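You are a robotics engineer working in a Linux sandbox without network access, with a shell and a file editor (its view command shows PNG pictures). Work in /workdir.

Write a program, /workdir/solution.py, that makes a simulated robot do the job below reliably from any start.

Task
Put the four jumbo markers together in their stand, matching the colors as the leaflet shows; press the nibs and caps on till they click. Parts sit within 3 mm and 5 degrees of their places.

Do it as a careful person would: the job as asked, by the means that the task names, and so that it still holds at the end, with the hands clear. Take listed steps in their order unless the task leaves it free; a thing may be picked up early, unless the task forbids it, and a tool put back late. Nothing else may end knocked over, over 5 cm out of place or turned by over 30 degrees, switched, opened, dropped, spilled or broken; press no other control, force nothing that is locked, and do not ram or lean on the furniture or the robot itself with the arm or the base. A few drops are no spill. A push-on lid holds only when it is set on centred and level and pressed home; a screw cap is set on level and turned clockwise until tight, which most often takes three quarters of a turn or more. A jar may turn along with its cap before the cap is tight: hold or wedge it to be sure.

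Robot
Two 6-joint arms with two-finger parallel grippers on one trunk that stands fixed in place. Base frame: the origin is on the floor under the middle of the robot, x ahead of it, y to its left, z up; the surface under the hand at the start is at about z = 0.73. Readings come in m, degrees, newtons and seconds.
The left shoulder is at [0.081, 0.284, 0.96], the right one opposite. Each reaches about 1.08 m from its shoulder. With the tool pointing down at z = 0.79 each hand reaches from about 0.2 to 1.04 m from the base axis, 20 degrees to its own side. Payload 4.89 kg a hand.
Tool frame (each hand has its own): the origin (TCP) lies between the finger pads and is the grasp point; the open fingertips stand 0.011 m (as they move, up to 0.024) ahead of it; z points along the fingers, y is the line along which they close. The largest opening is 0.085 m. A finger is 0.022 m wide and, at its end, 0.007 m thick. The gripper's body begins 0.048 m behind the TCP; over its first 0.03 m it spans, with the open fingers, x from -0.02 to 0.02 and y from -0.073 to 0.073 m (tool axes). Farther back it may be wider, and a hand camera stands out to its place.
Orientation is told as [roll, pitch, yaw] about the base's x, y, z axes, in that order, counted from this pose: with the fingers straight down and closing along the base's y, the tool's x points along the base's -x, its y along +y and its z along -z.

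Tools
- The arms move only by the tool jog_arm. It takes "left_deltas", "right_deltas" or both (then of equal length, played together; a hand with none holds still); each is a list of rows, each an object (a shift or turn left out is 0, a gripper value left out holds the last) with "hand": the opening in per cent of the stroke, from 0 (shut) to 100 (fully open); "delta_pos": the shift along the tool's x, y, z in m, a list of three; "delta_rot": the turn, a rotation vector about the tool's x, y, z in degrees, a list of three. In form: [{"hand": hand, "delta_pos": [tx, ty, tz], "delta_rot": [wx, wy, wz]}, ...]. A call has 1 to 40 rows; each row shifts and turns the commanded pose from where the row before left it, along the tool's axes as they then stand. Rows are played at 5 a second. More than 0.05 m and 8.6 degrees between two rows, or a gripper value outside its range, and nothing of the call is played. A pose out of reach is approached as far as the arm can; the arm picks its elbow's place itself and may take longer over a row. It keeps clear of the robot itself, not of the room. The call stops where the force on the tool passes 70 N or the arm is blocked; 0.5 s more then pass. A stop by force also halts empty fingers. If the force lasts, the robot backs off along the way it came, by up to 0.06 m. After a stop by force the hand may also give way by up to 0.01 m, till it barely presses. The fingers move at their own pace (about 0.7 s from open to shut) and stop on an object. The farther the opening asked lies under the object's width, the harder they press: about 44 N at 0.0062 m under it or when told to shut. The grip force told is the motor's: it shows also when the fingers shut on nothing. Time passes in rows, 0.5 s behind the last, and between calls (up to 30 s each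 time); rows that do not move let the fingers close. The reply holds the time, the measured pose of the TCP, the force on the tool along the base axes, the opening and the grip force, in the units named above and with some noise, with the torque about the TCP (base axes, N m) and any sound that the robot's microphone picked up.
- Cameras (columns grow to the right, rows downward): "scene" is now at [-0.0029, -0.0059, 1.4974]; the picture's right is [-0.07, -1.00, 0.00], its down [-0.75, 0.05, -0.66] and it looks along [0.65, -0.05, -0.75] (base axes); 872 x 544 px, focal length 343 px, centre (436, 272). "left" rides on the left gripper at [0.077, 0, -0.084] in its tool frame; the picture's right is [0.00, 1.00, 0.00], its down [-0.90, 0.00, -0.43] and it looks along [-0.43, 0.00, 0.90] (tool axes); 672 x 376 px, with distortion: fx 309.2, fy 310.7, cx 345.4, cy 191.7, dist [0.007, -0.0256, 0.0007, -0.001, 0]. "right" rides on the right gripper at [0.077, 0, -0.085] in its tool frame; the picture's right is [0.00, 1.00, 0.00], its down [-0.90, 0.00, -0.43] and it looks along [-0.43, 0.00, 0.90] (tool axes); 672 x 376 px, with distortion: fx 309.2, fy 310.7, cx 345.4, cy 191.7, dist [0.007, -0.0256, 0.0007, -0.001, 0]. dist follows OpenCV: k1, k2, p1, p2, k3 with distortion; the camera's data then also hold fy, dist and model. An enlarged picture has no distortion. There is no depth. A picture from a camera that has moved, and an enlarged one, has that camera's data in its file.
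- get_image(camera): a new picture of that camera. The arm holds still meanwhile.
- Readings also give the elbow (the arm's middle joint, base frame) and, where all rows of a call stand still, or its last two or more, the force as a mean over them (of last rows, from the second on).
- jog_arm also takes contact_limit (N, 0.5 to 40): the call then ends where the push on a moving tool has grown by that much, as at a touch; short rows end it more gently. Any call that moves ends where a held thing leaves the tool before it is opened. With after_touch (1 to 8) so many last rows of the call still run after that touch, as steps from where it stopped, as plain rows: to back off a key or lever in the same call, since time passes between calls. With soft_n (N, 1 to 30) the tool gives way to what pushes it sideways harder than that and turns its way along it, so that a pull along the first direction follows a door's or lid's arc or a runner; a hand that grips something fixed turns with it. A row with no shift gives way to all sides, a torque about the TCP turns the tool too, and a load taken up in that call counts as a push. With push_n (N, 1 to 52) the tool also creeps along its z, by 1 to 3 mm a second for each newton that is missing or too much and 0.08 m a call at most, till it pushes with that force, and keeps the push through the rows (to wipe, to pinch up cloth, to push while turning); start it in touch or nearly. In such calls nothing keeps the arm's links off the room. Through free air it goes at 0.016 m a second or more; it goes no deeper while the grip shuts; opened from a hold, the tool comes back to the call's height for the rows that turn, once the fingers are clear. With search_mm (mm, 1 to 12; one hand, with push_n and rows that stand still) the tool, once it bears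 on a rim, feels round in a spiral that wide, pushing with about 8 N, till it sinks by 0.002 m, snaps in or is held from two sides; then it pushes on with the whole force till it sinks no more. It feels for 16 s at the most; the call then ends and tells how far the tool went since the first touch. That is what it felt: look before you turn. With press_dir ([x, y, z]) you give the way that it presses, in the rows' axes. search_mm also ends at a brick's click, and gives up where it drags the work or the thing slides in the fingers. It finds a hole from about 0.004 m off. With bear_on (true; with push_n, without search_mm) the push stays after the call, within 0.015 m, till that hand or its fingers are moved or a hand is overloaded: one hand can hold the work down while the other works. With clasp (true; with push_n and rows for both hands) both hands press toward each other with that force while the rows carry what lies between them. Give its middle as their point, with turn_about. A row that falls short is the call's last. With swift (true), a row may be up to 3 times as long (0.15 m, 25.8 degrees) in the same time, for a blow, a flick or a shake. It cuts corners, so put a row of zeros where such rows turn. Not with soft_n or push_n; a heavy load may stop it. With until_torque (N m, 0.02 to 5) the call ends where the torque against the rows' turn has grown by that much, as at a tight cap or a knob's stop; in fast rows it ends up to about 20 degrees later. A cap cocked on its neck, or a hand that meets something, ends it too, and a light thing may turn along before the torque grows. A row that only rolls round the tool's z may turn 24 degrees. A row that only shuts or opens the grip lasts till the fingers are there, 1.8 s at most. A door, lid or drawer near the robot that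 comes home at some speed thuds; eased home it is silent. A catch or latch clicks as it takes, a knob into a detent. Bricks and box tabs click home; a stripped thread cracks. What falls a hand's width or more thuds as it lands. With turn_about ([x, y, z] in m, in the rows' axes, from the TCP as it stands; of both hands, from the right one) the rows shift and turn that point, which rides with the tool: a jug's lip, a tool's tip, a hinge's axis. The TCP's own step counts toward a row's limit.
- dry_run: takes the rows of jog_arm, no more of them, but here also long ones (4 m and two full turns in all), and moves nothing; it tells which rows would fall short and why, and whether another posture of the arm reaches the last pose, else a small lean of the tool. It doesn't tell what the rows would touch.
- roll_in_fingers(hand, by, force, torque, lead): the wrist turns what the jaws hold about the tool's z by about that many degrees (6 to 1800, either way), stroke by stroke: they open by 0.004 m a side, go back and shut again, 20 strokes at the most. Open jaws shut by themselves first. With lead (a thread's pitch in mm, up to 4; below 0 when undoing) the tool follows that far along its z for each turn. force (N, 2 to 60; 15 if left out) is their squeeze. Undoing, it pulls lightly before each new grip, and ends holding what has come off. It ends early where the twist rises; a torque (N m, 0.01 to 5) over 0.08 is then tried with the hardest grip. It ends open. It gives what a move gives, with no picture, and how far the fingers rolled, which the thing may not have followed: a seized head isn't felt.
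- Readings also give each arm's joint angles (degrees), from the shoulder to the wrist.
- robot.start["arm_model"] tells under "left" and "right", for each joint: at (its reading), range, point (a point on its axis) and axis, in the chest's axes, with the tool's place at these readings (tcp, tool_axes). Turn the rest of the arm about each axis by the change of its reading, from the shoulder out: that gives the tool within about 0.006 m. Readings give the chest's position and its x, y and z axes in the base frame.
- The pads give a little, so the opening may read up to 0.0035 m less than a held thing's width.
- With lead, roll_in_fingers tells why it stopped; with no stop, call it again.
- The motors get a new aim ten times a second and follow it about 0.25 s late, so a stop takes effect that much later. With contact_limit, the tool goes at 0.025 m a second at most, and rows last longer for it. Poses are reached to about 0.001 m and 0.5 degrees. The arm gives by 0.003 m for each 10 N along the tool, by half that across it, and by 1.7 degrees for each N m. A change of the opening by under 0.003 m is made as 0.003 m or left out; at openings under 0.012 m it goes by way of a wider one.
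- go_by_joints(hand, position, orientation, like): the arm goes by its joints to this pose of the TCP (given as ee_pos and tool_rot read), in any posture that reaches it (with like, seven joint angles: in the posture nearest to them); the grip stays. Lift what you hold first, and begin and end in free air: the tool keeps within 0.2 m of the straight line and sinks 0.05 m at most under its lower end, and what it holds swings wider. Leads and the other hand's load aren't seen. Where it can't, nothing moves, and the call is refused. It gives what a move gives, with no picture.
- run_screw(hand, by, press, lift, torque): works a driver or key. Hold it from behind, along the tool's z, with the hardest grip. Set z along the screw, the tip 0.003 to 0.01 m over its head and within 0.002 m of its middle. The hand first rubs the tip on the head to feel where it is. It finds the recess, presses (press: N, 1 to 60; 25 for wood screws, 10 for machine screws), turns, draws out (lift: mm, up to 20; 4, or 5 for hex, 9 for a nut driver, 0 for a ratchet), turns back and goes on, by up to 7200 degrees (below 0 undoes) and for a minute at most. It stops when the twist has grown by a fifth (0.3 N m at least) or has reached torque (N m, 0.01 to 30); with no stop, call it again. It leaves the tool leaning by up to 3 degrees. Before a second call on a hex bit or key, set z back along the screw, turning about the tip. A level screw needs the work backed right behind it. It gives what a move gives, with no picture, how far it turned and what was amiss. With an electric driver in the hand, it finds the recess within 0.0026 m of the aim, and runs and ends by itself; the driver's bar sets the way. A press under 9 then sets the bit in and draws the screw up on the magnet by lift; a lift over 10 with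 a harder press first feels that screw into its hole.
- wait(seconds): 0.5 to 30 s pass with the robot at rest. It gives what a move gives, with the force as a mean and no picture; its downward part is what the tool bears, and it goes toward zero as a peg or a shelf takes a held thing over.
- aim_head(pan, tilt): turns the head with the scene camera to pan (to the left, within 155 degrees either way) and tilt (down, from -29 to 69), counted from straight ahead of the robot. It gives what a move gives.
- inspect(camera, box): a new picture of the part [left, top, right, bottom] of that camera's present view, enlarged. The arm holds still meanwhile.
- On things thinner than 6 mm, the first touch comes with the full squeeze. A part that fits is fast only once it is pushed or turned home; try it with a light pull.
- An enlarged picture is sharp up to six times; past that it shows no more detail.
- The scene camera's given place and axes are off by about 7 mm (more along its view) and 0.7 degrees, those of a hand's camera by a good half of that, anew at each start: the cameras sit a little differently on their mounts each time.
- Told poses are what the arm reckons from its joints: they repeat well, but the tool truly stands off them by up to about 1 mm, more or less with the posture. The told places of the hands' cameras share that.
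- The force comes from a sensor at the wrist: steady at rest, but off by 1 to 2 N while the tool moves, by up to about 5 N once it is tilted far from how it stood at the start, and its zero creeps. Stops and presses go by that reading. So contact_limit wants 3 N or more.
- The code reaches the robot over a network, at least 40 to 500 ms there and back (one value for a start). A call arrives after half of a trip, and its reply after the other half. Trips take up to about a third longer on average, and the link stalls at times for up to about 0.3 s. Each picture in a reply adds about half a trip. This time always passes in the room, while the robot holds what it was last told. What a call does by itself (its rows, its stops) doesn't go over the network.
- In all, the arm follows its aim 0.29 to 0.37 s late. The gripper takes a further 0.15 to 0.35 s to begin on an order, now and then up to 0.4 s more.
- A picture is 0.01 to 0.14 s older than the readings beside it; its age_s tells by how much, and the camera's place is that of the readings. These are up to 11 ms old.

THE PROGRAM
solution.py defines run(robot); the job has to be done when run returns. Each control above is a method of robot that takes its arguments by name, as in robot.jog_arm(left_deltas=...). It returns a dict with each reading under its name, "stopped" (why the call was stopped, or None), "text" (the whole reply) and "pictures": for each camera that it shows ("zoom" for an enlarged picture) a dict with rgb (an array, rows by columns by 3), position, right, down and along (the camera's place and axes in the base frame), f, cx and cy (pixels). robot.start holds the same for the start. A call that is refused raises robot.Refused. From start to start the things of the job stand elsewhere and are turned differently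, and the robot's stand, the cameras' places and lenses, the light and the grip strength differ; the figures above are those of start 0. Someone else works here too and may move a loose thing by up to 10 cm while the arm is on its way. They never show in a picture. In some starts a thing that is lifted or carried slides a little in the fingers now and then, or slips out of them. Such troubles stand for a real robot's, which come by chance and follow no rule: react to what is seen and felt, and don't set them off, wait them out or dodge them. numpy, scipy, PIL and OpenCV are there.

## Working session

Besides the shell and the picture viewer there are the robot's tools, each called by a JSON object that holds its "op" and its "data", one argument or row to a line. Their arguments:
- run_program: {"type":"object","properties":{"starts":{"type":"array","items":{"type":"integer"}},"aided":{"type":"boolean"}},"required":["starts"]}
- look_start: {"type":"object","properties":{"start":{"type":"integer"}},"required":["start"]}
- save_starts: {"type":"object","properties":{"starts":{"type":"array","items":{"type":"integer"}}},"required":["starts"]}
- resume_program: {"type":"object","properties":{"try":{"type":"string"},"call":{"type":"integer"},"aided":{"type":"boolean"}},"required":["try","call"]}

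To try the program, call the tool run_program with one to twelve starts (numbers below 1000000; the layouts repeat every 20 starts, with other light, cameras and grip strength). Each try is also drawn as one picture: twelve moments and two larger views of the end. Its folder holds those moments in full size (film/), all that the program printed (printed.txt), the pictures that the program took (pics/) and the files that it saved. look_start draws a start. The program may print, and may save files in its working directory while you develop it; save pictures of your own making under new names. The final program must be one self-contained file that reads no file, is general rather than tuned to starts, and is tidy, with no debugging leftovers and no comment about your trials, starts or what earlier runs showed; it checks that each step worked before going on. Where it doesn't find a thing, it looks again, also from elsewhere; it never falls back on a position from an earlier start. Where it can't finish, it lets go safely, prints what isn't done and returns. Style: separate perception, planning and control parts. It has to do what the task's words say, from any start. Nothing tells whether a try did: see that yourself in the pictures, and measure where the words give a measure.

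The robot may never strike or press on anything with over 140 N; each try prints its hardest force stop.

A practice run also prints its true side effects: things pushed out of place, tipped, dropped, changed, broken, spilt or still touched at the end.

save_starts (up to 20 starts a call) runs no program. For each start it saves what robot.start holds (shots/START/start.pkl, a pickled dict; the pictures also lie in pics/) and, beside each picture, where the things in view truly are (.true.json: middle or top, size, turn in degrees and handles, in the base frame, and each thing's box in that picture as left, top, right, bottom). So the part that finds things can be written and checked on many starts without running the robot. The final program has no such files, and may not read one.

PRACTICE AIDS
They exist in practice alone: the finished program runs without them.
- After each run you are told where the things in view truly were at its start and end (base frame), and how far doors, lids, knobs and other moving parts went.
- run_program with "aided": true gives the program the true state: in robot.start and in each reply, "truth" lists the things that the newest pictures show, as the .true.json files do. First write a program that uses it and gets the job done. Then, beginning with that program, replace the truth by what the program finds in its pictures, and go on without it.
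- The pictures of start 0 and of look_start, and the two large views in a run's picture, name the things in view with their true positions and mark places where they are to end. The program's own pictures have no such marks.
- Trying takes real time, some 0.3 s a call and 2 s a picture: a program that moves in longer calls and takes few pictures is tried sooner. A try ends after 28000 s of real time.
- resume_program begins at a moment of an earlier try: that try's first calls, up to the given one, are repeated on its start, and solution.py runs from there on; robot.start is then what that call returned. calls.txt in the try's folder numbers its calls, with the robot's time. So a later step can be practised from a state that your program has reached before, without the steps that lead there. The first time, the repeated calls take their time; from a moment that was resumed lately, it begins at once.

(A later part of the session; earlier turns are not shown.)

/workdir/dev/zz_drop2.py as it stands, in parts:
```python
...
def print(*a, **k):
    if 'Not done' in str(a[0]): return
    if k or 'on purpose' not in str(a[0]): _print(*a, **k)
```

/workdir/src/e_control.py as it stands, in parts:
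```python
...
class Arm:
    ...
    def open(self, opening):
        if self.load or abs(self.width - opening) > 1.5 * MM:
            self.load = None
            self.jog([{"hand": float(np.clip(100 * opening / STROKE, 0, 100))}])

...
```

```bash
cd /workdir; cat src/f_job.py
```

```text
# ======================================================================================
# The job
# ======================================================================================

ROUNDS = 6  # tries at each part
HEAD_AIMS = ((0, 50), (15, 50), (-15, 50), (0, 62), (0, 38))  # pan, tilt
RING_VIEWS = ((70, 0, 0.27), (0, 30, 0.24), (-70, 0, 0.27), (0, -30, 0.22), (0, 0, 0.18),
              (35, 20, 0.3), (-35, -15, 0.3))  # the tool's yaw and tilt, and the camera's distance
SEARCH_SPOTS = ((-0.01, 0.25), (-0.1, 0.08), (0.13, 0.33), (-0.08, 0.48),
                (0.1, 0.1), (0.18, 0.5))  # from the stand: ahead, and toward the hand's own side
LINE_UPS, TOUCHES, NUDGE = 3, 5, 0.7 * MM  # for a part that catches on a rim
HOLD_PUSH, TOP_PUSH, LIGHT_PUSH = 16, 55, 8  # N
ENTERED, SEATED = 3 * MM, 2 * MM  # how far past the rim, and how near its seat, a part has to be


class Job:
    def __init__(self, robot):
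        self.link = Link(robot)
        self.arms = {hand: Arm(self.link, hand) for hand in HANDS}
        self.board, self.arm = None, None  # the arm at work; the other one is parked
        self.home = set()  # the parts that were seen in their seats
        self.misses = collections.Counter()  # how often each part escaped a grasp

    def work(self):
        self.find_board()
        for hand in HANDS:
            self.use(hand)
            self.calibrate()
            with contextlib.suppress(Setback):
                self.survey(SEARCH_SPOTS[0])
        for name in STEPS:
            for attempt, colour in itertools.product(range(ROUNDS), self.order(name)):
                if (name, colour) not in self.home and self.is_due(name, colour):
                    try:
                        self.assemble(name, colour, attempt)
                    except Setback as setback:
                        print(f"{colour} {name}: {setback}")
                        self.let_go()
                        if (name, colour) in self.board.loose:
                            self.board.forget_around(self.board.loose[name, colour].pose.foot)

    def order(self, name):
        """The colours, those whose parts lie on the side of the arm at work first."""
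        def far(colour):
            part = self.board.loose.get((name, colour))
            return part is None or self.board.hands_for(part.pose.foot)[0] != self.arm.hand
        return sorted(COLOURS, key=far)

    def is_due(self, name, colour):
        return all((earlier, colour) in self.home for earlier in STEPS[:STEPS.index(name)])

    def undone(self):
        return [f"{colour} {name}" for name in STEPS for colour in COLOURS if (name, colour) not in self.home]

    # ---- Getting to know the table

    def find_board(self):
        for hand, arm in self.arms.items():
            arm.move(Frame(np.array([0.36, 0.33 * HANDS[hand], 1.2]), TOOL_DOWN))
        for pan, tilt in HEAD_AIMS:
            view = self.link.scene()
            for stand, slots in map(stand_from_rings, itertools.islice(find_rings(view, TABLE_HINT - TABLE_LEVEL), 4)):
                close = self.link.scene(view.project(stand.origin), 0.36 * view.scale(stand.origin))
                if len(ring_outlines(close, stand)) > 1:
                    self.board = Board(stand, slots, clutter_heights(view, stand))
                    return
            self.link.call("aim_head", pan=pan, tilt=tilt)
        raise Setback("the stand wasn't found")

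    def park(self, arm):
        spot = self.board.frame.to_world([0, 0.36 * HANDS[arm.hand], 0])
        if np.linalg.norm(arm.tool.origin[1:] - (spot[1], 1.2)) > 0.02:
            arm.travel([Frame(np.array([x, spot[1], 1.2]), TOOL_DOWN) for x in (0.36, 0.42)], Obstacles(self.board))

    def use(self, hand):
        """Put this arm to work, with the other one out of its way."""
        for arm in self.arms.values():
            if arm.hand != hand:
                self.park(arm)
        self.arm = self.arms[hand]

    def calibrate(self):
        """Measure the camera's mount and the stand's place by looking at the rings from several sides."""
        arm, board, sightings = self.arm, self.board, []
        for yaw, tilt, distance in RING_VIEWS:
            axes = tool_axes(board.yaw + yaw * HANDS[arm.hand], tilt)
            eye = arm.mount.origin + distance * arm.mount.axes @ unit(np.array([0, -0.1, 1]))
            with contextlib.suppress(Setback):
                arm.travel([Frame(board.frame.origin - axes @ eye, axes)], Obstacles(board))
                view = arm.look(board.frame.origin, 0.42 if yaw else 0.28)
                outlines = ring_outlines(view, board.frame)
                sightings += [(arm.tool, view, outlines)] if len(outlines) > 2 else []
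            if len(sightings) >= 4:
                mount, stand, error = calibrate(sightings, arm.mount, board.frame, board.slots)
                if error < 0.4 * MM:
                    break
        else:
            raise Setback(f"the {arm.hand} hand's camera couldn't be checked on the stand")
        arm.mount = mount
        if arm.hand == next(iter(HANDS)):
            board.place(stand)
        else:
            arm.offset = board.frame.origin - stand.origin

    def view_from(self, points, ways, distance, width, without=()):
        """Look at the points from the first of these directions that the arm can take."""
        arm, board = self.arm, self.board
        goals = viewpoints(arm.hand, arm.tool, arm.mount, points, ways, distance, width, Obstacles(board, without))
        arm.travel(goals, Obstacles(board))
        arm.open(STROKE)
        return arm.look(points.mean(axis=0), width)

    def note_parts(self, view):
        """Update the loose parts from this view, and give those that it shows by name and colour."""
        board = self.board
        cut_off = [(KINDS[part.name].pieces, part.pose) for part in board.loose.values()
                   if not in_full_view(view, part)]
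        clear = view.without(board.marker_solids() + cut_off)
        seen = {(part.name, colour): part for colour in COLOURS for part in find_parts(clear, colour, board)
                if in_full_view(view, part)}
        for key, part in list(seen.items()):
            if key in board.loose and part.share < min(0.7, board.loose[key].share):
                continue
            board.loose = {other: known for other, known in board.loose.items()
                           if known.colour != part.colour or other in seen or not clash(view, known, part)}
            board.loose[key] = part
        return seen

    def survey(self, spot):
        board = self.board
        target = board.frame.to_world([(spot[0], spot[1] * HANDS[self.arm.hand], 0.09)])
        ways = [sight_line(board.yaw + 180, elevation) for elevation in (84, 75, 65)]
        return self.note_parts(self.view_from(target, ways, 0.33, 0.52))

    def search(self, key):
        """Look over the table until the part is found, on the side of the arm at work first."""
        hands = sorted(HANDS, key=lambda hand: hand != self.arm.hand)
        for spots, hand in itertools.product((SEARCH_SPOTS[:2], SEARCH_SPOTS[2:]), hands):
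            self.use(hand)
            for spot in spots:
                with contextlib.suppress(Setback):
                    if key in self.survey(spot) and self.board.loose[key].share > 0.7:
                        return
        if key not in self.board.loose:
            raise Setback("it is nowhere to be seen")

    def locate(self, name, colour):
        """The part's sighting, measured well enough to plan a grasp."""
        key, kind, board = (name, colour), KINDS[name], self.board
        if key not in board.loose:
            self.search(key)
        part = board.loose[key]
        if board.in_rack(part.pose):
            return part
        self.use(board.hands_for(part.pose.foot)[0])
        ends, views = part.pose.at(np.array([[-0.015], [kind.length + 0.015]])) + 0.005 * UP, []
        for end in (0, 180):
            ways = [sight_line(azimuth(part.pose.axis) + end + aside, elevation)
                    for elevation in (42, 52, 62, 75) for aside in (15, -15, 35, -35)]
            views.append(self.view_from(ends, ways, 0.2, 0.1 + kind.length, [key]))
        found = [seen[key] for seen in map(self.note_parts, views) if key in seen]
        part = orient([view.without(board.marker_solids()) for view in views], found or [part], board)
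        if part.share < 0.55:
            board.loose.pop(key, None)
            raise Setback("it isn't where it was seen before")
        board.loose[key] = part
        return part

    # ---- Taking and laying down

    def fetch(self, name, colour):
        """Take a part in a hold that suits its marker, first getting it into the open if need be."""
        for _ in range(5):
            part = self.locate(name, colour)
            plan = None if self.misses[name, colour] % 2 else self.approach(part, strict=True)
            if not plan and self.nudge(part):
                self.misses[name, colour] = 0
                continue
            grasp, direct = plan or self.approach(part, strict=False) or (None, False)
            if grasp is None:
                self.make_room(part)
                continue
            self.pick(part, grasp)
            if direct:
                return
            self.lay_down()
        raise Setback("it couldn't be brought into the open")

    def make_room(self, part):
        """Take away a part that lies close beside this one."""
        for key in self.board.neighbours(part):
            other = self.locate(*key)
            plan = self.approach(other, strict=False)
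            if plan:
                self.pick(other, plan[0])
                self.lay_down()
                return
        raise Setback("the fingers have no room to take it")

    def approach(self, part, strict):
        """Bring a hand over the part; gives its grasp, and whether that leads straight to the marker."""
        plans = pick_plans(part, self.board, strict)
        tried = list(itertools.islice(plans, 4 * self.misses[part.name, part.colour]))
        for hand, grasp, direct in itertools.chain(plans, tried[::-1]):
            self.use(hand)
            ready, goal = grasp.ready(part.pose), grasp.tool(part.pose)
            with contextlib.suppress(NoWay):
                self.arm.travel([ready], Obstacles(self.board), goal.origin - ready.origin, grasp.opening)
                return grasp, direct
        return None

    def sight_again(self, part):
        """From above the part: measure it once more."""
        kind, key = KINDS[part.name], (part.name, part.colour)
        view = self.arm.look(part.pose.at(0.6 * kind.length), 0.06 + kind.length)
        now = refine([view.without(self.board.marker_solids())], part, self.board)
        if now.share < 0.5 or np.linalg.norm(now.pose.at(kind.grip) - part.pose.at(kind.grip)) > 8 * MM:
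            del self.board.loose[key]
            raise Setback("it isn't where it was seen before")
        self.board.loose[key] = now
        return now

    def nudge(self, part):
        """Roll or drag a part away from what it lies against; tells whether there was a way to do so."""
        for hand, nudge, yaw in nudge_plans(part, self.board):
            self.use(hand)
            arm, (tool, _) = self.arm, next(nudge.strokes(part.pose, yaw))
            try:
                arm.travel([tool.shifted(0.05 * UP)], Obstacles(self.board), -0.05 * UP, nudge.opening)
            except NoWay:
                continue
            part = self.sight_again(part)
            for tool, shift in nudge.strokes(part.pose, yaw):
                arm.settle(tool.shifted(5 * MM * UP))
                if not arm.lower(tool.shifted(-3 * MM * UP), MM) or arm.tool.origin[2] > tool.origin[2] + 2 * MM:
                    break
                arm.shift(-TOUCH * GIVE_DOWN * UP)
                arm.shift(shift, 5 * MM if nudge.along else 2 * MM, contact_limit=3 * TOUCH)
                arm.shift(7 * MM * UP, MM)
            else:
                part.pose = nudge.result(part.pose)
            arm.shift(0.05 * UP)
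            return True
        return False

    def pick(self, part, grasp):
        """From above the part: take it and lift it."""
        arm, board, key = self.arm, self.board, (part.name, part.colour)
        part = self.sight_again(part)
        goal, ready = grasp.tool(part.pose), grasp.ready(part.pose)
        arm.settle(ready.shifted(-0.015 * UP))
        self.misses[key] += 1
        if arm.lower(goal) and arm.tool.origin[2] > goal.origin[2] + 2 * MM:
            raise Setback("the fingers met something on the way down")
        arm.shut()
        if not -3.5 * MM < arm.width - grasp.width < 2.5 * MM:
            arm.open(grasp.opening)
            raise Setback("the fingers didn't close on it as they should")
        arm.load = Load(board.loose.pop(key), grasp, grasp.held(part.pose, arm.tool))
        self.misses[key] -= 1
        arm.move(ready, step=0.015)

    def lay_down(self):
        """Lay the held part on a free spot of the mat, or else put it back where it was."""
        arm, board, load = self.arm, self.board, self.arm.load
        back = tool_for(load.held, load.part.pose, tool_angles(load.grasp.tool(load.part.pose).axes)[0])
        spots = itertools.chain(lay_downs(arm.hand, load.grasp, load.held, board), [back])
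        above = arm.travel((spot.shifted(0.045 * UP) for spot in spots), Obstacles(board))
        arm.settle(above.shifted(-0.012 * UP))
        self.set_down(0.034)

    def set_down(self, depth):
        """Lower the held part until it rests, by `depth` at the most, and let go of it."""
        arm, load, rest = self.arm, self.arm.load, self.arm.force
        arm.feed(depth, TOUCH, rest)
        arm.ease(rest)
        part = Sighting(load.part.name, load.part.colour, load.held.moved_by(arm.tool), 0.5)
        self.board.loose[part.name, part.colour] = part
        arm.open(load.grasp.opening)
        arm.shift(0.05 * UP)

    def let_go(self):
        """After a setback: get the hand clear, and put down what it still holds."""
        arm = self.arm
        with contextlib.suppress(Setback):
            if arm.shift(0.04 * UP, 5 * MM, contact_limit=2 * TOUCH):
                arm.shift(-0.05 * arm.tool.axes[:, 2], 5 * MM, contact_limit=2 * TOUCH)
        for put_down in (self.lay_down, lambda: self.set_down(arm.tool.origin[2] - self.board.level(TABLE_LEVEL))):
            with contextlib.suppress(Setback):
                if arm.load:
                    put_down()

    # ---- Putting together

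    def assemble(self, name, colour, attempt):
        """Get one part into its place, and check that it is there."""
        kind, clicks = KINDS[name], self.link.clicks
        proud = self.inspect_marker(name, colour) if attempt else None
        if proud is None:
            self.fetch(name, colour)
            clicks = self.link.clicks
            self.insert(kind, colour, STEPS.index(name))
            proud = self.inspect_marker(name, colour)
        if proud is None:
            raise Setback("it isn't on its marker")
        if self.link.clicks == clicks if kind.clicks else proud > SEATED:
            self.press_home(name, colour, proud)
            proud = self.inspect_marker(name, colour)
        if proud is None or proud > SEATED:
            raise Setback("it hasn't gone home")
        if kind.clicks and self.link.clicks == clicks and (attempt == 0 or proud > SEATED / 3):
            raise Setback("it hasn't clicked")
        self.home.add((name, colour))

    def line_up(self, kind, colour, step):
        """Hold the part over its marker and measure both; gives the tool's yaw there."""
        arm, board, load = self.arm, self.board, self.arm.load
        marker, top = board.markers[colour], board.markers[colour].at(marker_top(step))
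        aside = 0.025 if abs(load.held.axis[0]) < 0.4 else 0.0  # lets the camera see past an upright hand's load
        goal = arm.travel((tool_for(load.held, Pose(top + 0.055 * UP + aside * heading(yaw), UP), yaw)
                           for yaw in seating_yaws(arm.hand, kind, load.held, colour, board)), Obstacles(board))
        yaw = tool_angles(goal.axes)[0]
        high = arm.look(top + 0.05 * UP + aside / 2 * heading(yaw), 0.26)
        unmarked = high.without([(marker_pieces(step), marker)])
        load.held, share = pose_in_hand(unmarked, arm.tool, colour, kind, load.held)
        if share < 0.45:
            raise Setback("it can't be made out in the fingers")
        views = [high.without([(kind.pieces, load.held.moved_by(arm.tool))])]
        arm.move(tool_for(load.held, Pose(top + 0.015 * UP + aside * heading(yaw), UP), yaw), step=0.02)
        views.append(arm.look(top, 0.18).without([(kind.pieces, load.held.moved_by(arm.tool))]))
        marker, share = marker_pose(views, colour, step, marker)
        if share < 0.45:
            raise Setback("its marker can't be made out")
        board.markers[colour] = marker
        return yaw

    def insert(self, kind, colour, step):
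        """Bring the held part down into or onto its marker, and let go of it there."""
        arm, board = self.arm, self.board
        clear, depth = marker_top(step) - kind.mouth, kind.mouth - kind.seat - kind.release
        for _ in range(LINE_UPS):
            yaw = self.line_up(kind, colour, step)
            mouth = board.markers[colour].at(kind.mouth)
            arm.settle(tool_for(arm.load.held, Pose(mouth + (clear + 3 * MM) * UP, UP), yaw))
            rest = arm.wrench()
            if self.enter(kind, mouth, yaw, rest):
                spare = 0 if kind.release else 1.5 * MM
                arm.feed(depth + spare - arm.sunk(mouth), HOLD_PUSH if kind.clicks else LIGHT_PUSH, rest[0])
                arm.ease(rest[0])
                if arm.sunk(mouth) > depth - 0.015:
                    board.done[colour] = step + 1
                    arm.open(2 * kind.radius + PLAYS[1])
                    arm.shift((max(kind.length - kind.grip, 0.02) + 0.03) * UP)
                    return
            arm.shift((arm.sunk(mouth) + clear + 0.02) * UP, 5 * MM)
        raise Setback("it catches on its marker")

    def enter(self, kind, mouth, yaw, rest):
        """Lower the held part past the rim; where it lands on that, lift it and try again nearer the middle."""
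        arm = self.arm
        for _ in range(TOUCHES):
            arm.feed(ENTERED + 1.5 * MM - arm.sunk(mouth), LIGHT_PUSH, rest[0])
            if abs(arm.sunk(mouth)) > ENTERED:  # it is in, or it has landed on something above the rim
                return arm.sunk(mouth) > 0
            foot = arm.load.held.moved_by(arm.tool).foot
            rim = unit(arm.touch_point(rest, foot[2]) - foot)
            arm.ease(rest[0])
            mouth = mouth + (NUDGE if kind.clicks else -NUDGE) * rim  # a sleeve goes toward the touch, a rod away
            arm.shift(2.5 * MM * UP)
            arm.settle(tool_for(arm.load.held, Pose(np.array([*mouth[:2], foot[2] + 2.5 * MM]), UP), yaw))
        return False

    def inspect_marker(self, name, colour):
        """How far the part stands proud of its seat, or None if it isn't on its marker."""
        board, step = self.board, STEPS.index(name)
        top, views = marker_top(step + 1), []
        ends = board.markers[colour].at(np.array([[-0.012], [top + 0.016]]))
        for side in (1, -1):
            ways = [sight_line(board.yaw + 180 + side * aside, elevation)
                    for elevation in (38, 48) for aside in (32, 20, 8)]
            views.append(self.view_from(ends, ways, 0.2, 0.08 + 1.5 * top, [colour]))
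        board.markers[colour], proud = seating(views, colour, name, board.markers[colour])
        board.done[colour] = step + (proud is not None)
        return proud

    def press_home(self, name, colour, proud):
        """Press on the part from above: on a nib's shoulder with the neck between the fingertips, else on its top."""
        arm, board, kind = self.arm, self.board, KINDS[name]
        width, height = (2 * NECK_RADIUS, NECK[0]) if name == "nib" else (0.0, kind.length)
        point, opening = board.markers[colour].at(kind.seat + proud + height), width and width + 6 * MM
        above = point + UP * (tip_reach(width) + 0.04)
        goals = (Frame(above, tool_axes(yaw)) for yaw in press_yaws(arm.hand, point, opening, colour, board))
        goal = arm.travel(goals, Obstacles(board), opening=opening)
        arm.settle(goal.shifted(-0.012 * UP))
        rest = arm.force
        arm.lower(goal.shifted(-0.038 * UP))
        if width:
            arm.shut()
        arm.feed(max(proud, 0) + 7 * MM, TOP_PUSH if kind.clicks else LIGHT_PUSH, rest)
        arm.ease(rest)
        if width:
            arm.open(opening)
        arm.shift(0.045 * UP)

    def finish(self):
        """Leave the hands empty and clear of the table."""
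        for _ in range(4 if self.arm else 0):
            with contextlib.suppress(Setback):
                if not self.arm.load:
                    self.park(self.arm)
                    return
            self.let_go()


def run(robot):
    job = Job(robot)
    try:
        job.work()
    except Setback as setback:
        print(f"Stopped: {setback}")
    finally:
        job.finish()
    undone = job.undone()
    print(f"Not done: {', '.join(undone)}." if undone else "All four markers are put together.")
```

```bash
cd /workdir; cat src/a_head.py src/e_control.py
```

```text
"""Put four jumbo markers together in their stand: barrels, ink cores, nibs, caps.

The file has five parts: the kit's dimensions, perception, planning, control and the job.
Lengths are in metres and angles in degrees, in the robot's base frame unless said otherwise.
"""
import collections
import contextlib
import copy
import itertools
import re
from dataclasses import dataclass, replace

import cv2
import numpy as np
from scipy import ndimage
from scipy.optimize import least_squares
from scipy.spatial.transform import Rotation

# ======================================================================================
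# The kit, and a little geometry
# ======================================================================================

MM = 0.001
UP = np.array([0.0, 0.0, 1.0])
HANDS = {"left": 1, "right": -1}
COLOURS = ("pink", "yellow", "green", "blue")
STEPS = ("barrel", "core", "nib", "cap")  # the leaflet's order


@dataclass
class Kind:
    """A kind of part: a solid of revolution, and how it goes into its marker."""
    pieces: list  # convex pieces from foot to head: (is coloured, [(height, radius), ...] in mm)
    grip: float  # height over the foot at which it is held
    seat: float  # height of its foot over the stand's top when it is in place
    mouth: float  # the same, when it rests on the rim that it has to pass
    clicks: bool
    release: float = 0.0  # how far short of its seat the fingers have to let go of it

    @property
    def length(self):
        return self.pieces[-1][1][-1][0] * MM

    @property
    def racked(self):
        return not self.clicks

    @property
    def radius(self):
        return max(r for _, circles in self.pieces for _, r in circles) * MM

    @property
    def widest(self):
        """The heights between which it has its full radius."""
        heights = [h * MM for _, circles in self.pieces for h, r in circles if r * MM == self.radius]
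        return heights[0], heights[-1]


KINDS = {
    "barrel": Kind([(True, [(0, 9), (1, 10), (30, 10)]), (False, [(30, 10), (70, 10)]),
                    (True, [(70, 10), (78, 10)]), (True, [(78, 7.5), (85, 7.5)])],
                   grip=0.070, seat=-0.025, mouth=0.0, clicks=False),
    "core": Kind([(True, [(0, 4), (1.5, 5.2), (8.8, 5.2)]), (False, [(8.8, 5.2), (79.2, 5.2)]),
                  (True, [(79.2, 5.2), (86.5, 5.2), (88, 4)])],
                 grip=0.080, seat=-0.017, mouth=0.060, clicks=False, release=0.009),
    "nib": Kind([(True, [(0, 10), (24, 10)]), (False, [(24, 7.5), (30, 7.5), (40, 3.6)]),
                 (True, [(40, 2.6), (44, 2.6), (48, 1)])],
                grip=0.012, seat=0.053, mouth=0.060, clicks=True),
    "cap": Kind([(True, [(0, 10), (32, 10), (34, 8.5)])],
                grip=0.018, seat=0.077, mouth=0.083, clicks=True),
}
NECK, NECK_RADIUS = (0.024, 0.030), 0.0075  # the nib's white neck above its sleeve
RING_RADIUS, RING_HEIGHT, HOLE_RADIUS, PITCH = 0.018, 0.0006, 0.0105, 0.056
RING = [(True, [(RING_HEIGHT / MM, RING_RADIUS / MM)])]

# The board that carries the stand, measured from the middle of the stand's top.
TABLE_LEVEL, MAT_LEVEL, RACK_LEVEL = -0.047, -0.030, -0.006
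TABLE = (-2.0, 2.0, -2.0, 2.0, TABLE_LEVEL)  # x from, x to, y from, y to, top
MAT = (-0.185, 0.135, -0.370, 0.370, MAT_LEVEL)
STAND = (-0.026, 0.026, -0.112, 0.112, 0.0)
STOPS = [(-0.033, 0.033, 0.096, 0.120, MAT_LEVEL + 0.011), (-0.033, 0.033, -0.120, -0.096, MAT_LEVEL + 0.011)]
RACKS = [(0.052, 0.088, 0.140, 0.350, RACK_LEVEL), (0.052, 0.088, -0.350, -0.140, RACK_LEVEL)]
ROW = [side * (0.161 + k * PITCH) for side in (1, -1) for k in range(4)]
RACK_X, PEG_X, PEG_RADIUS, PEG_HEIGHT = 0.070, -0.060, 0.007, 0.005
TABLE_HINT = 0.73  # about where the table is, until the hands' cameras have measured it


def unit(v):
    return v / np.linalg.norm(v, axis=-1, keepdims=True)


def turn(axis, degrees):
    return Rotation.from_euler(axis, degrees, degrees=True).as_matrix()


def heading(degrees):
    return turn("z", degrees)[:, 0]


def azimuth(v):
    return np.degrees(np.arctan2(v[1], v[0]))


def wrap(degrees):
    return (degrees + 180.0) % 360.0 - 180.0


def angle_between(a, b):
    return np.degrees(np.arccos(np.clip(unit(a) @ unit(b), -1, 1)))


def basis(axis):
    """Columns x, y, z with z along the axis and y level."""
    side = np.cross(UP, axis)
    y = unit(side) if np.linalg.norm(side) > 1e-3 else unit(np.cross(axis, [1.0, 0, 0]))
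    return np.column_stack([np.cross(y, axis), y, axis])


@dataclass
class Frame:
    """An origin and three axes (the columns of a matrix)."""
    origin: np.ndarray
    axes: np.ndarray

    def to_world(self, points):
        return self.origin + np.asarray(points) @ self.axes.T

    def to_local(self, points):
        return (np.asarray(points) - self.origin) @ self.axes

    def shifted(self, shift):
        return Frame(self.origin + shift, self.axes)

    def then(self, other):
        return Frame(self.to_world(other.origin), self.axes @ other.axes)

    def inverse(self):
        return Frame(-self.origin @ self.axes, self.axes.T)


@dataclass
class Pose:
    """Where a solid of revolution is: the middle of its foot, and the way to its head."""
    foot: np.ndarray
    axis: np.ndarray

    def at(self, height):
        return self.foot + height * self.axis

    def flipped(self, length):
        return Pose(self.at(length), -self.axis)

    def moved_by(self, frame):
        return Pose(frame.to_world(self.foot), frame.axes @ self.axis)


def joint_height(kind):
    """The height over the stand's top (mm) from which a part shows when it is in place."""
    return (kind.seat if kind.clicks else kind.mouth) / MM


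def marker_pieces(steps_done):
    """What shows of a marker after so many steps, with heights counted from the stand's top."""
    pieces, ceiling = [], np.inf
    for kind in [KINDS[name] for name in STEPS[:steps_done]][::-1]:
        pieces = clip_pieces(kind.pieces, kind.seat / MM, joint_height(kind), ceiling) + pieces
        ceiling = min(ceiling, joint_height(kind))
    return RING + pieces


def marker_top(steps_done):
    return marker_pieces(steps_done)[-1][1][-1][0] * MM


def clip_pieces(pieces, lift, low, high):
    """The pieces, lifted and cut to the heights between low and high (all in mm)."""
    kept = []
    for coloured, circles in pieces:
        heights, radii = (np.array(circles, float) + (lift, 0)).T
        if min(heights[-1], high) - max(heights[0], low) > 0.5:
            cut = np.unique(np.clip(heights, low, high))
            kept.append((coloured, list(zip(cut, np.interp(cut, heights, radii)))))
    return kept



# ======================================================================================
# Control
# ======================================================================================

GIVE_DOWN, GIVE_ASIDE = 0.35 * MM, 0.15 * MM  # how far the tool yields to a newton
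ROWS_PER_CALL, STILL = 40, [{}, {}]
TOUCH = 4.5  # N


class Setback(Exception):
    """A step didn't go as planned."""


class NoWay(Setback):
    """The arm can't get to a place; it hasn't moved."""


def crop(picture, middle, width):
    """A box within the picture and of its shape, about so many pixels wide around the middle."""
    size = np.array(picture["rgb"].shape[1::-1])
    half = size / 2 * np.clip(width / size[0], 1 / 6, 0.98)
    middle = np.clip(middle, half, size - half)
    return np.concatenate([middle - half, middle + half]).astype(int).tolist()


class Link:
    """The robot, with its latest readings and a count of the clicks that it has heard."""

    def __init__(self, robot):
        self.robot, self.readings, self.clicks = robot, robot.start, 0

    def call(self, control, **arguments):
        try:
            reply = getattr(self.robot, control)(**arguments)
        except self.robot.Refused as refusal:
            raise Setback(f"{control} was refused: {refusal}") from refusal
        if "left_ee_pos" in reply:
            self.readings = reply
        self.clicks += len(re.findall("heard:.*(?:snap|click)", reply["text"]))
        return reply

    def scene(self, middle=None, width=None):
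        """The head camera's view, or the part of it around a pixel, enlarged."""
        if middle is None:
            picture = self.call("get_image", camera="scene")["pictures"]["scene"]
        else:
            box = crop(self.robot.start["pictures"]["scene"], middle, width)
            picture = self.call("inspect", camera="scene", box=box)["pictures"]["zoom"]
        return View(picture, camera_frame(picture))


@dataclass
class Load:
    """A part in the fingers."""
    part: Sighting  # as it lay before
    grasp: Grasp
    held: Pose  # in the tool's frame


class Arm:
    """One arm with its gripper and camera."""

    def __init__(self, link, hand):
        self.link, self.hand, self.load = link, hand, None
        self.offset = np.zeros(3)  # makes its told positions agree with those of the other arm
        self.lens = link.robot.start["pictures"][hand]
        self.mount = self.tool.inverse().then(camera_frame(self.lens))

    def reading(self, name):
        return np.array(self.link.readings[f"{self.hand}_{name}"], float)

    @property
    def tool(self):
        return Frame(self.reading("ee_pos") + self.offset, turn("xyz", self.reading("tool_rot")) @ TOOL_DOWN)

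    @property
    def width(self):
        return float(self.reading("width"))

    @property
    def force(self):
        return self.reading("ft_force")

    def sunk(self, point):
        """How far the held part's foot is below this point."""
        return point[2] - self.load.held.moved_by(self.tool).foot[2]

    def spheres(self):
        return hand_spheres(min(self.width, STROKE), self.load and (self.load.grasp.kind, self.load.held))

    def rows(self, corners, step, swing, pause=STILL):
        rows, last = [], self.tool
        for corner in corners:
            for tool in line(self.hand, last, corner, step, swing):
                change, last = last.inverse().then(tool), tool
                rows.append({"delta_pos": change.origin.tolist(),
                             "delta_rot": Rotation.from_matrix(change.axes).as_rotvec(degrees=True).tolist()})
            rows += pause
        return rows

    def jog(self, rows, **options):
        """Play the rows; tells whether a touch that the options allow for has ended them."""
        for first in range(0, len(rows), ROWS_PER_CALL):
            deltas = {f"{self.hand}_deltas": rows[first:first + ROWS_PER_CALL]}
            stopped = self.link.call("jog_arm", **deltas, **options)["stopped"]
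            if self.load and self.width < self.load.grasp.width - 4.5 * MM:
                self.load = None
                raise Setback("it slipped out of the fingers")
            if stopped and not options:
                raise Setback(stopped)
            if stopped:
                return True
        return False

    def move(self, *corners, step=0.045):
        self.jog(self.rows(corners, step, 7.5))

    def settle(self, goal):
        """Move to the goal, and take out what is left of the way."""
        for _ in range(3):
            self.move(goal, step=0.02)
            error = self.tool.inverse().then(goal)
            if np.linalg.norm(error.origin) < 0.35 * MM and Rotation.from_matrix(error.axes).magnitude() < 0.005:
                break

    def travel(self, goals, obstacles, onward=np.zeros(3), opening=None):
        """Go to the first of these goals that has a free way and lets the hand shift onward; gives that goal.

        A new opening is set before the way if the fingers have room for that, else after it.
        """
        early = opening is not None and clearance(self.hand, self.tool, hand_spheres(opening), obstacles) > 6 * MM
        spheres = hand_spheres(opening) if early else self.spheres()
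        for goal in goals:
            for corners in itertools.islice(routes(self.hand, self.tool, goal, spheres, obstacles), 3):
                deltas = {f"{self.hand}_deltas": self.rows(corners + [goal.shifted(onward)], 0.1, 20, pause=[])}
                if "short" not in self.link.call("dry_run", **deltas)["text"]:
                    if early:
                        self.open(opening)
                    self.move(*corners)
                    if opening is not None and not early:
                        self.open(opening)
                    return goal
        raise NoWay("the arm has no free way there")

    def shift(self, way, step=0.02, **options):
        count = max(int(np.ceil(np.linalg.norm(way) / step)), 1)
        return self.jog([{"delta_pos": (way @ self.tool.axes / count).tolist()}] * count + STILL, **options)

    def lower(self, goal, step=3 * MM):
        """Creep to the goal; tells whether the hand touched something on the way."""
        return self.jog(self.rows([goal], step, 2), contact_limit=TOUCH)

    def open(self, opening):
        if self.load or abs(self.width - opening) > 1.5 * MM:
            self.load = None
            self.jog([{"hand": float(np.clip(100 * opening / STROKE, 0, 100))}])

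    def shut(self):
        self.jog([{"hand": 0}])

    def relief(self, anchor, rest):
        """The sideways step that keeps the tool over the anchor and yields to what pushes it aside."""
        return 0.5 * (anchor - self.tool.origin + GIVE_ASIDE * (self.force - rest)) * (1, 1, 0)

    def feed(self, depth, most, rest):
        """Go down by `depth`, but only until something clicks or the push has grown to `most`."""
        clicks, anchor, free = self.link.clicks, self.tool.origin, (self.force - rest)[2] < 2
        bottom = anchor[2] - depth
        for _ in range(25):
            push, left = (self.force - rest)[2], self.tool.origin[2] - bottom
            if push > most or left < 0.4 * MM or self.link.clicks > clicks:
                break
            if free and left > 3 * MM:
                self.shift(self.relief(self.tool.origin, rest) - left * UP, 2 * MM, contact_limit=TOUCH)
                anchor, free = self.tool.origin, False
            else:
                step = np.clip((most - push) * GIVE_DOWN, MM, 2.5 * MM)
                self.shift(self.relief(anchor, rest) - step * UP)
                free = (self.force - rest)[2] < 2 and self.tool.origin[2] - bottom < left - step / 2

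    def ease(self, rest):
        """Take the push off again."""
        anchor = self.tool.origin
        for _ in range(8):
            push = (self.force - rest)[2]
            if push < 2.5:
                break
            self.shift(self.relief(anchor, rest) + min(push * GIVE_DOWN, 4 * MM) * UP)

    def wrench(self):
        """The force on the tool and the torque about it, as a mean of a few readings at rest."""
        readings = []
        for _ in range(3):
            self.link.call("wait", seconds=0.5)
            readings.append([self.force, self.reading("torque")])
        return np.mean(readings, axis=0)

    def touch_point(self, rest, level):
        """Where on this level the tool bears, going by how its wrench has changed."""
        force, torque = self.wrench() - rest
        force[2], drop = max(force[2], 1), level - self.tool.origin[2]
        return self.tool.origin + (np.cross(UP, torque) + drop * force) / force[2]

    def look(self, target, width):
        """An enlarged view, about so wide at the target, with the fingers left aside."""
        tool, lens = self.tool, self.lens
        camera = tool.then(self.mount)
        local = camera.to_local(target)
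        box = crop(lens, (lens["cx"], lens["cy"]) + lens["f"] * local[:2] / local[2], lens["f"] * width / local[2])
        picture = self.link.call("inspect", camera=self.hand, box=box)["pictures"]["zoom"]
        return View(picture, camera).without(hulls=tool.to_world(finger_points(min(self.width, STROKE))))
```

```bash
cd /workdir; ls runs/025_start416 runs/025_start416/pics | head -30; ls runs/025_start416/pics | wc -l; grep -n -i "snap\|click" runs/025_start416/calls.txt | cut -c1-250; tail -5 runs/025_start416/calls.txt | cut -c1-400
```

```text
runs/025_start416:
calls.txt
film
film.png
pics
printed.txt
solution.py

runs/025_start416/pics:
000_left.json
000_left.png
000_right.json
000_right.png
000_scene.json
000_scene.png
003_scene.json
003_scene.png
004_zoom.json
004_zoom.png
010_zoom.json
010_zoom.png
013_zoom.json
013_zoom.png
017_zoom.json
017_zoom.png
020_zoom.json
020_zoom.png
024_zoom.json
024_zoom.png
030_zoom.json
308
1081 1544.6 s jog_arm
1082 1544.7 s inspect
1083 1547.6 s jog_arm
1084 1547.7 s dry_run
1085 1551.3 s jog_arm
```

```bash
cd /workdir; tail -190 runs/025_start416/calls.txt | awk '{printf "%s:%s ", $1, $4}' ; echo; ls runs/025_start416/pics/*.png | tail -40 | xargs -n1 basename | tr '\n' ' '; cat dev/mont.py
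```

```text
896:jog_arm 897:jog_arm 898:jog_arm 899:jog_arm 900:jog_arm 901:jog_arm 902:jog_arm 903:jog_arm 904:jog_arm 905:dry_run 906:jog_arm 907:jog_arm 908:inspect 909:dry_run 910:jog_arm 911:inspect 912:jog_arm 913:dry_run 914:jog_arm 915:inspect 916:dry_run 917:jog_arm 918:inspect 919:dry_run 920:jog_arm 921:jog_arm 922:jog_arm 923:jog_arm 924:jog_arm 925:jog_arm 926:jog_arm 927:jog_arm 928:jog_arm 929:jog_arm 930:jog_arm 931:jog_arm 932:jog_arm 933:jog_arm 934:jog_arm 935:jog_arm 936:jog_arm 937:jog_arm 938:jog_arm 939:jog_arm 940:jog_arm 941:jog_arm 942:jog_arm 943:jog_arm 944:jog_arm 945:jog_arm 946:jog_arm 947:jog_arm 948:dry_run 949:jog_arm 950:jog_arm 951:inspect 952:dry_run 953:jog_arm 954:inspect 955:jog_arm 956:dry_run 957:jog_arm 958:inspect 959:dry_run 960:jog_arm 961:inspect 962:dry_run 963:jog_arm 964:jog_arm 965:jog_arm 966:jog_arm 967:jog_arm 968:jog_arm 969:jog_arm 970:jog_arm 971:jog_arm 972:jog_arm 973:jog_arm 974:jog_arm 975:jog_arm 976:jog_arm 977:jog_arm 978:jog_arm 979:jog_arm 980:jog_arm 981:jog_arm 982:jog_arm 983:jog_arm 984:jog_arm 985:jog_arm 986:jog_arm 987:jog_arm 988:jog_arm 989:jog_arm 990:dry_run 991:jog_arm 992:jog_arm 993:inspect 994:dry_run 995:jog_arm 996:inspect 997:jog_arm 998:dry_run 999:jog_arm 1000:inspect 1001:dry_run 1002:jog_arm 1003:inspect 1004:dry_run 1005:jog_arm 1006:jog_arm 1007:jog_arm 1008:jog_arm 1009:jog_arm 1010:jog_arm 1011:jog_arm 1012:jog_arm 1013:jog_arm 1014:jog_arm 1015:jog_arm 1016:jog_arm 1017:jog_arm 1018:jog_arm 1019:jog_arm 1020:jog_arm 1021:jog_arm 1022:jog_arm 1023:jog_arm 1024:jog_arm 1025:jog_arm 1026:jog_arm 1027:jog_arm 1028:jog_arm 1029:jog_arm 1030:jog_arm 1031:jog_arm 1032:jog_arm 1033:dry_run 1034:jog_arm 1035:jog_arm 1036:inspect 1037:dry_run 1038:jog_arm 1039:inspect 1040:jog_arm 1041:dry_run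 1042:jog_arm 1043:inspect 1044:dry_run 1045:jog_arm 1046:inspect 1047:dry_run 1048:jog_arm 1049:jog_arm 1050:jog_arm 1051:jog_arm 1052:jog_arm 1053:jog_arm 1054:jog_arm 1055:jog_arm 1056:jog_arm 1057:jog_arm 1058:jog_arm 1059:jog_arm 1060:jog_arm 1061:jog_arm 1062:jog_arm 1063:jog_arm 1064:jog_arm 1065:jog_arm 1066:jog_arm 1067:jog_arm 1068:jog_arm 1069:jog_arm 1070:jog_arm 1071:jog_arm 1072:jog_arm 1073:jog_arm 1074:jog_arm 1075:jog_arm 1076:dry_run 1077:jog_arm 1078:jog_arm 1079:inspect 1080:dry_run 1081:jog_arm 1082:inspect 1083:jog_arm 1084:dry_run 1085:jog_arm 
694_zoom.png 697_zoom.png 718_zoom.png 721_zoom.png 726_zoom.png 729_zoom.png 733_zoom.png 742_zoom.png 744_zoom.png 763_zoom.png 766_zoom.png 769_zoom.png 772_zoom.png 776_zoom.png 786_zoom.png 788_zoom.png 810_zoom.png 813_zoom.png 817_zoom.png 820_zoom.png 825_zoom.png 834_zoom.png 836_zoom.png 854_zoom.png 857_zoom.png 860_zoom.png 863_zoom.png 868_zoom.png 877_zoom.png 879_zoom.png 899_zoom.png 902_zoom.png 926_zoom.png 929_zoom.png 932_zoom.png 935_zoom.png 969_zoom.png 972_zoom.png 976_zoom.png 979_zoom.png import sys,glob
from PIL import Image,ImageDraw
# mont.py out cols scale files...
out,cols,sc=sys.argv[1],int(sys.argv[2]),float(sys.argv[3]); fs=sys.argv[4:]
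ims=[Image.open(f).convert('RGB') for f in fs]
ims=[i.resize((int(i.width*sc),int(i.height*sc)),Image.LANCZOS) for i in ims]
w=max(i.width for i in ims); h=max(i.height for i in ims)
M=Image.new('RGB',(w*cols,h*((len(ims)+cols-1)//cols)))
for k,i in enumerate(ims):
    ImageDraw.Draw(i).text((3,3),'/'.join(fs[k].split('/')[-3::2]),fill=(255,0,0))
    M.paste(i,((k%cols)*w,(k//cols)*h))
M.save(out)
```

View /workdir/runs/025_start416/film.png

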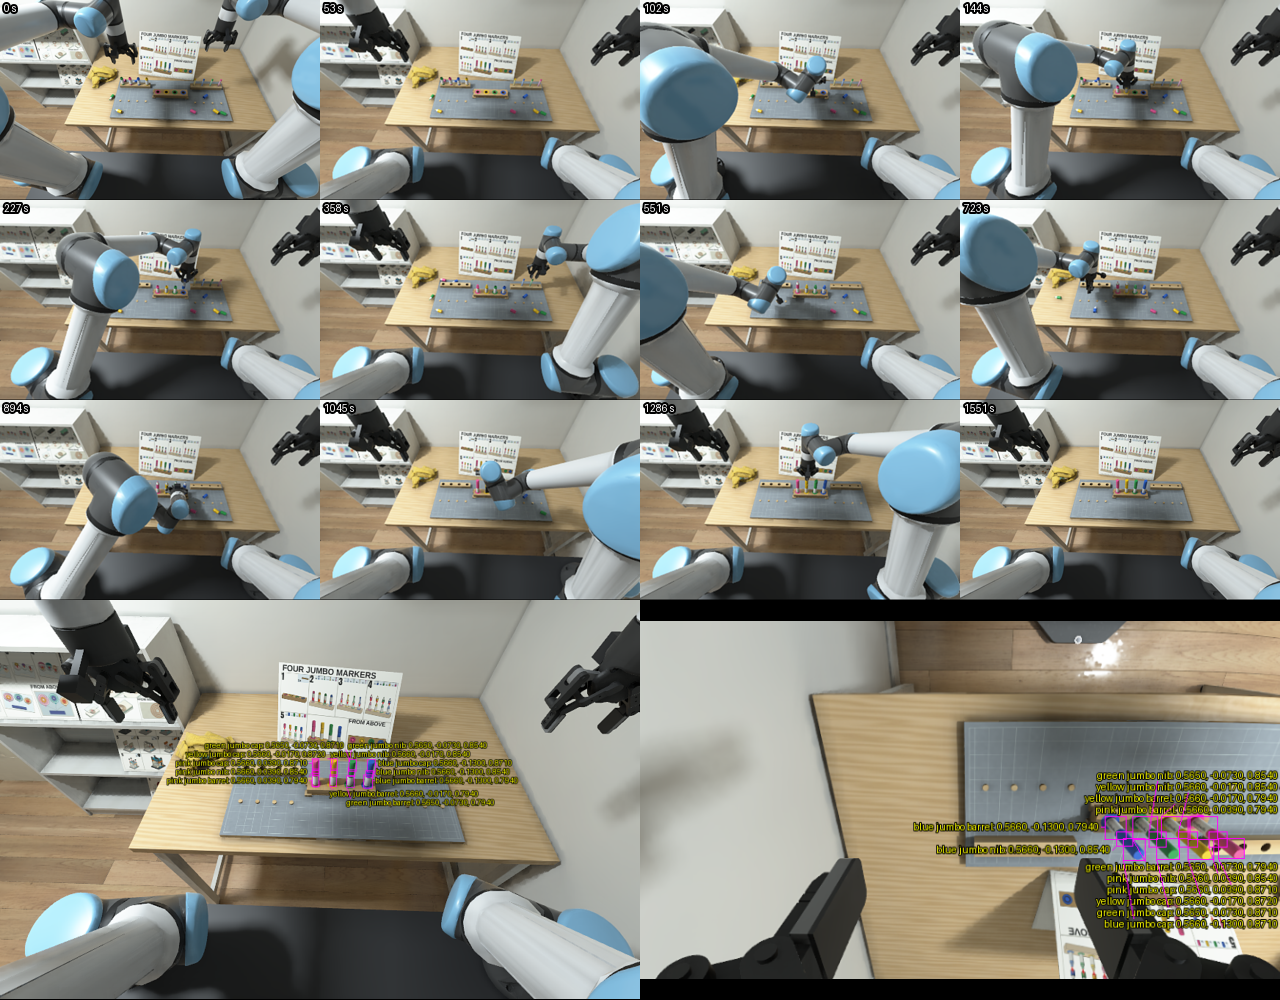

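```bash
cd /workdir; ls runs/025_start416/pics/*.png | xargs -n1 basename | sort -n | tail -48 | tr '\n' ' '; P=runs/025_start416/pics; python dev/mont.py /tmp/m.png 2 0.9 $P/1079_zoom.png $P/1082_zoom.png $P/1043_zoom.png $P/1046_zoom.png 2>&1 | tail -1
```

```text
733_zoom.png 742_zoom.png 744_zoom.png 763_zoom.png 766_zoom.png 769_zoom.png 772_zoom.png 776_zoom.png 786_zoom.png 788_zoom.png 810_zoom.png 813_zoom.png 817_zoom.png 820_zoom.png 825_zoom.png 834_zoom.png 836_zoom.png 854_zoom.png 857_zoom.png 860_zoom.png 863_zoom.png 868_zoom.png 877_zoom.png 879_zoom.png 899_zoom.png 902_zoom.png 926_zoom.png 929_zoom.png 932_zoom.png 935_zoom.png 969_zoom.png 972_zoom.png 976_zoom.png 979_zoom.png 1013_zoom.png 1016_zoom.png 1020_zoom.png 1023_zoom.png 1055_zoom.png 1059_zoom.png 1063_zoom.png 1066_zoom.png 1099_zoom.png 1102_zoom.png 1106_zoom.png 1109_zoom.png 1143_zoom.png 1146_zoom.png FileNotFoundError: [Errno 2] No such file or directory: 'runs/025_start416/pics/1079_zoom.png'
```

```bash
cd /workdir; P=runs/025_start416/pics; python dev/mont.py /tmp/m.png 2 0.9 $P/1143_zoom.png $P/1146_zoom.png $P/899_zoom.png $P/902_zoom.png 2>&1 | tail -1; python -c "
from PIL import Image; print(Image.open('$P/1143_zoom.png').size)"
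```

```text
(672, 378)
```

View /tmp/m.png

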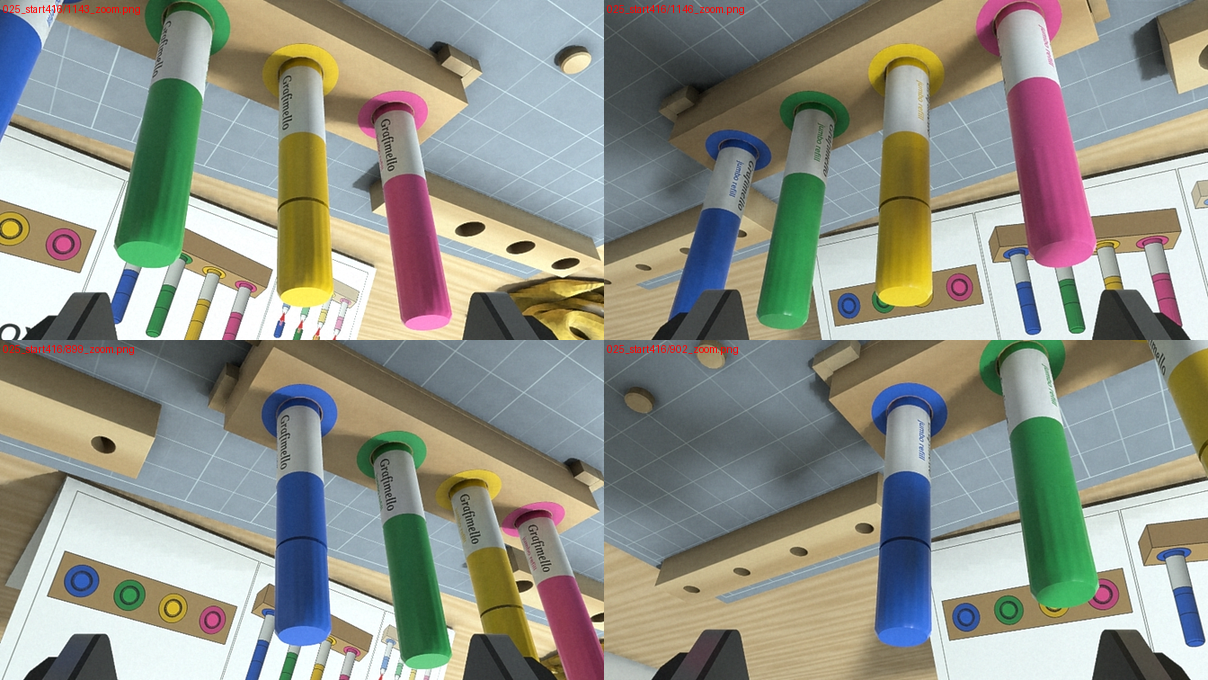

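```bash
cd /workdir; cat > solution.py <<'EOF'
import numpy as np
def run(robot):
    r = robot.start
    def show(r, tag):
        for h in ("left", "right"):
            if r[h + "_ee_pos"][2] < 1.1:
                print(tag, h, np.round(r[h + "_ee_pos"], 4), np.round(r[h + "_tool_rot"], 1), "F", np.round(r[h + "_ft_force"], 1), "T", np.round(r[h + "_torque"], 2), "w", r[h + "_width"], r.get("stopped"), "SNAP" if "heard" in r.get("text", "") else "")
    r = robot.wait(seconds=0.5)
    show(r, "start")
    hand = "left" if r["left_ee_pos"][2] < r["right_ee_pos"][2] else "right"
    robot.get_image(camera=hand)
    r = robot.jog_arm(**{hand + "_deltas": [{"delta_pos": [0, 0, 0.003]}] * 14}, contact_limit=4.5)
    show(r, "touch")
    robot.get_image(camera=hand)
    for k in range(14):
        r = robot.jog_arm(**{hand + "_deltas": [{"delta_pos": [0, 0, 0.0015]}, {}, {}]})
        show(r, k)
        if "heard" in r["text"]:
            print(r["text"][-200:]); break
        if r[hand + "_ft_force"][2] > 60: break
    robot.get_image(camera=hand)
    robot.inspect(camera="scene", box=[400, 200, 560, 300])
EOF
```

```text
(no output)
```

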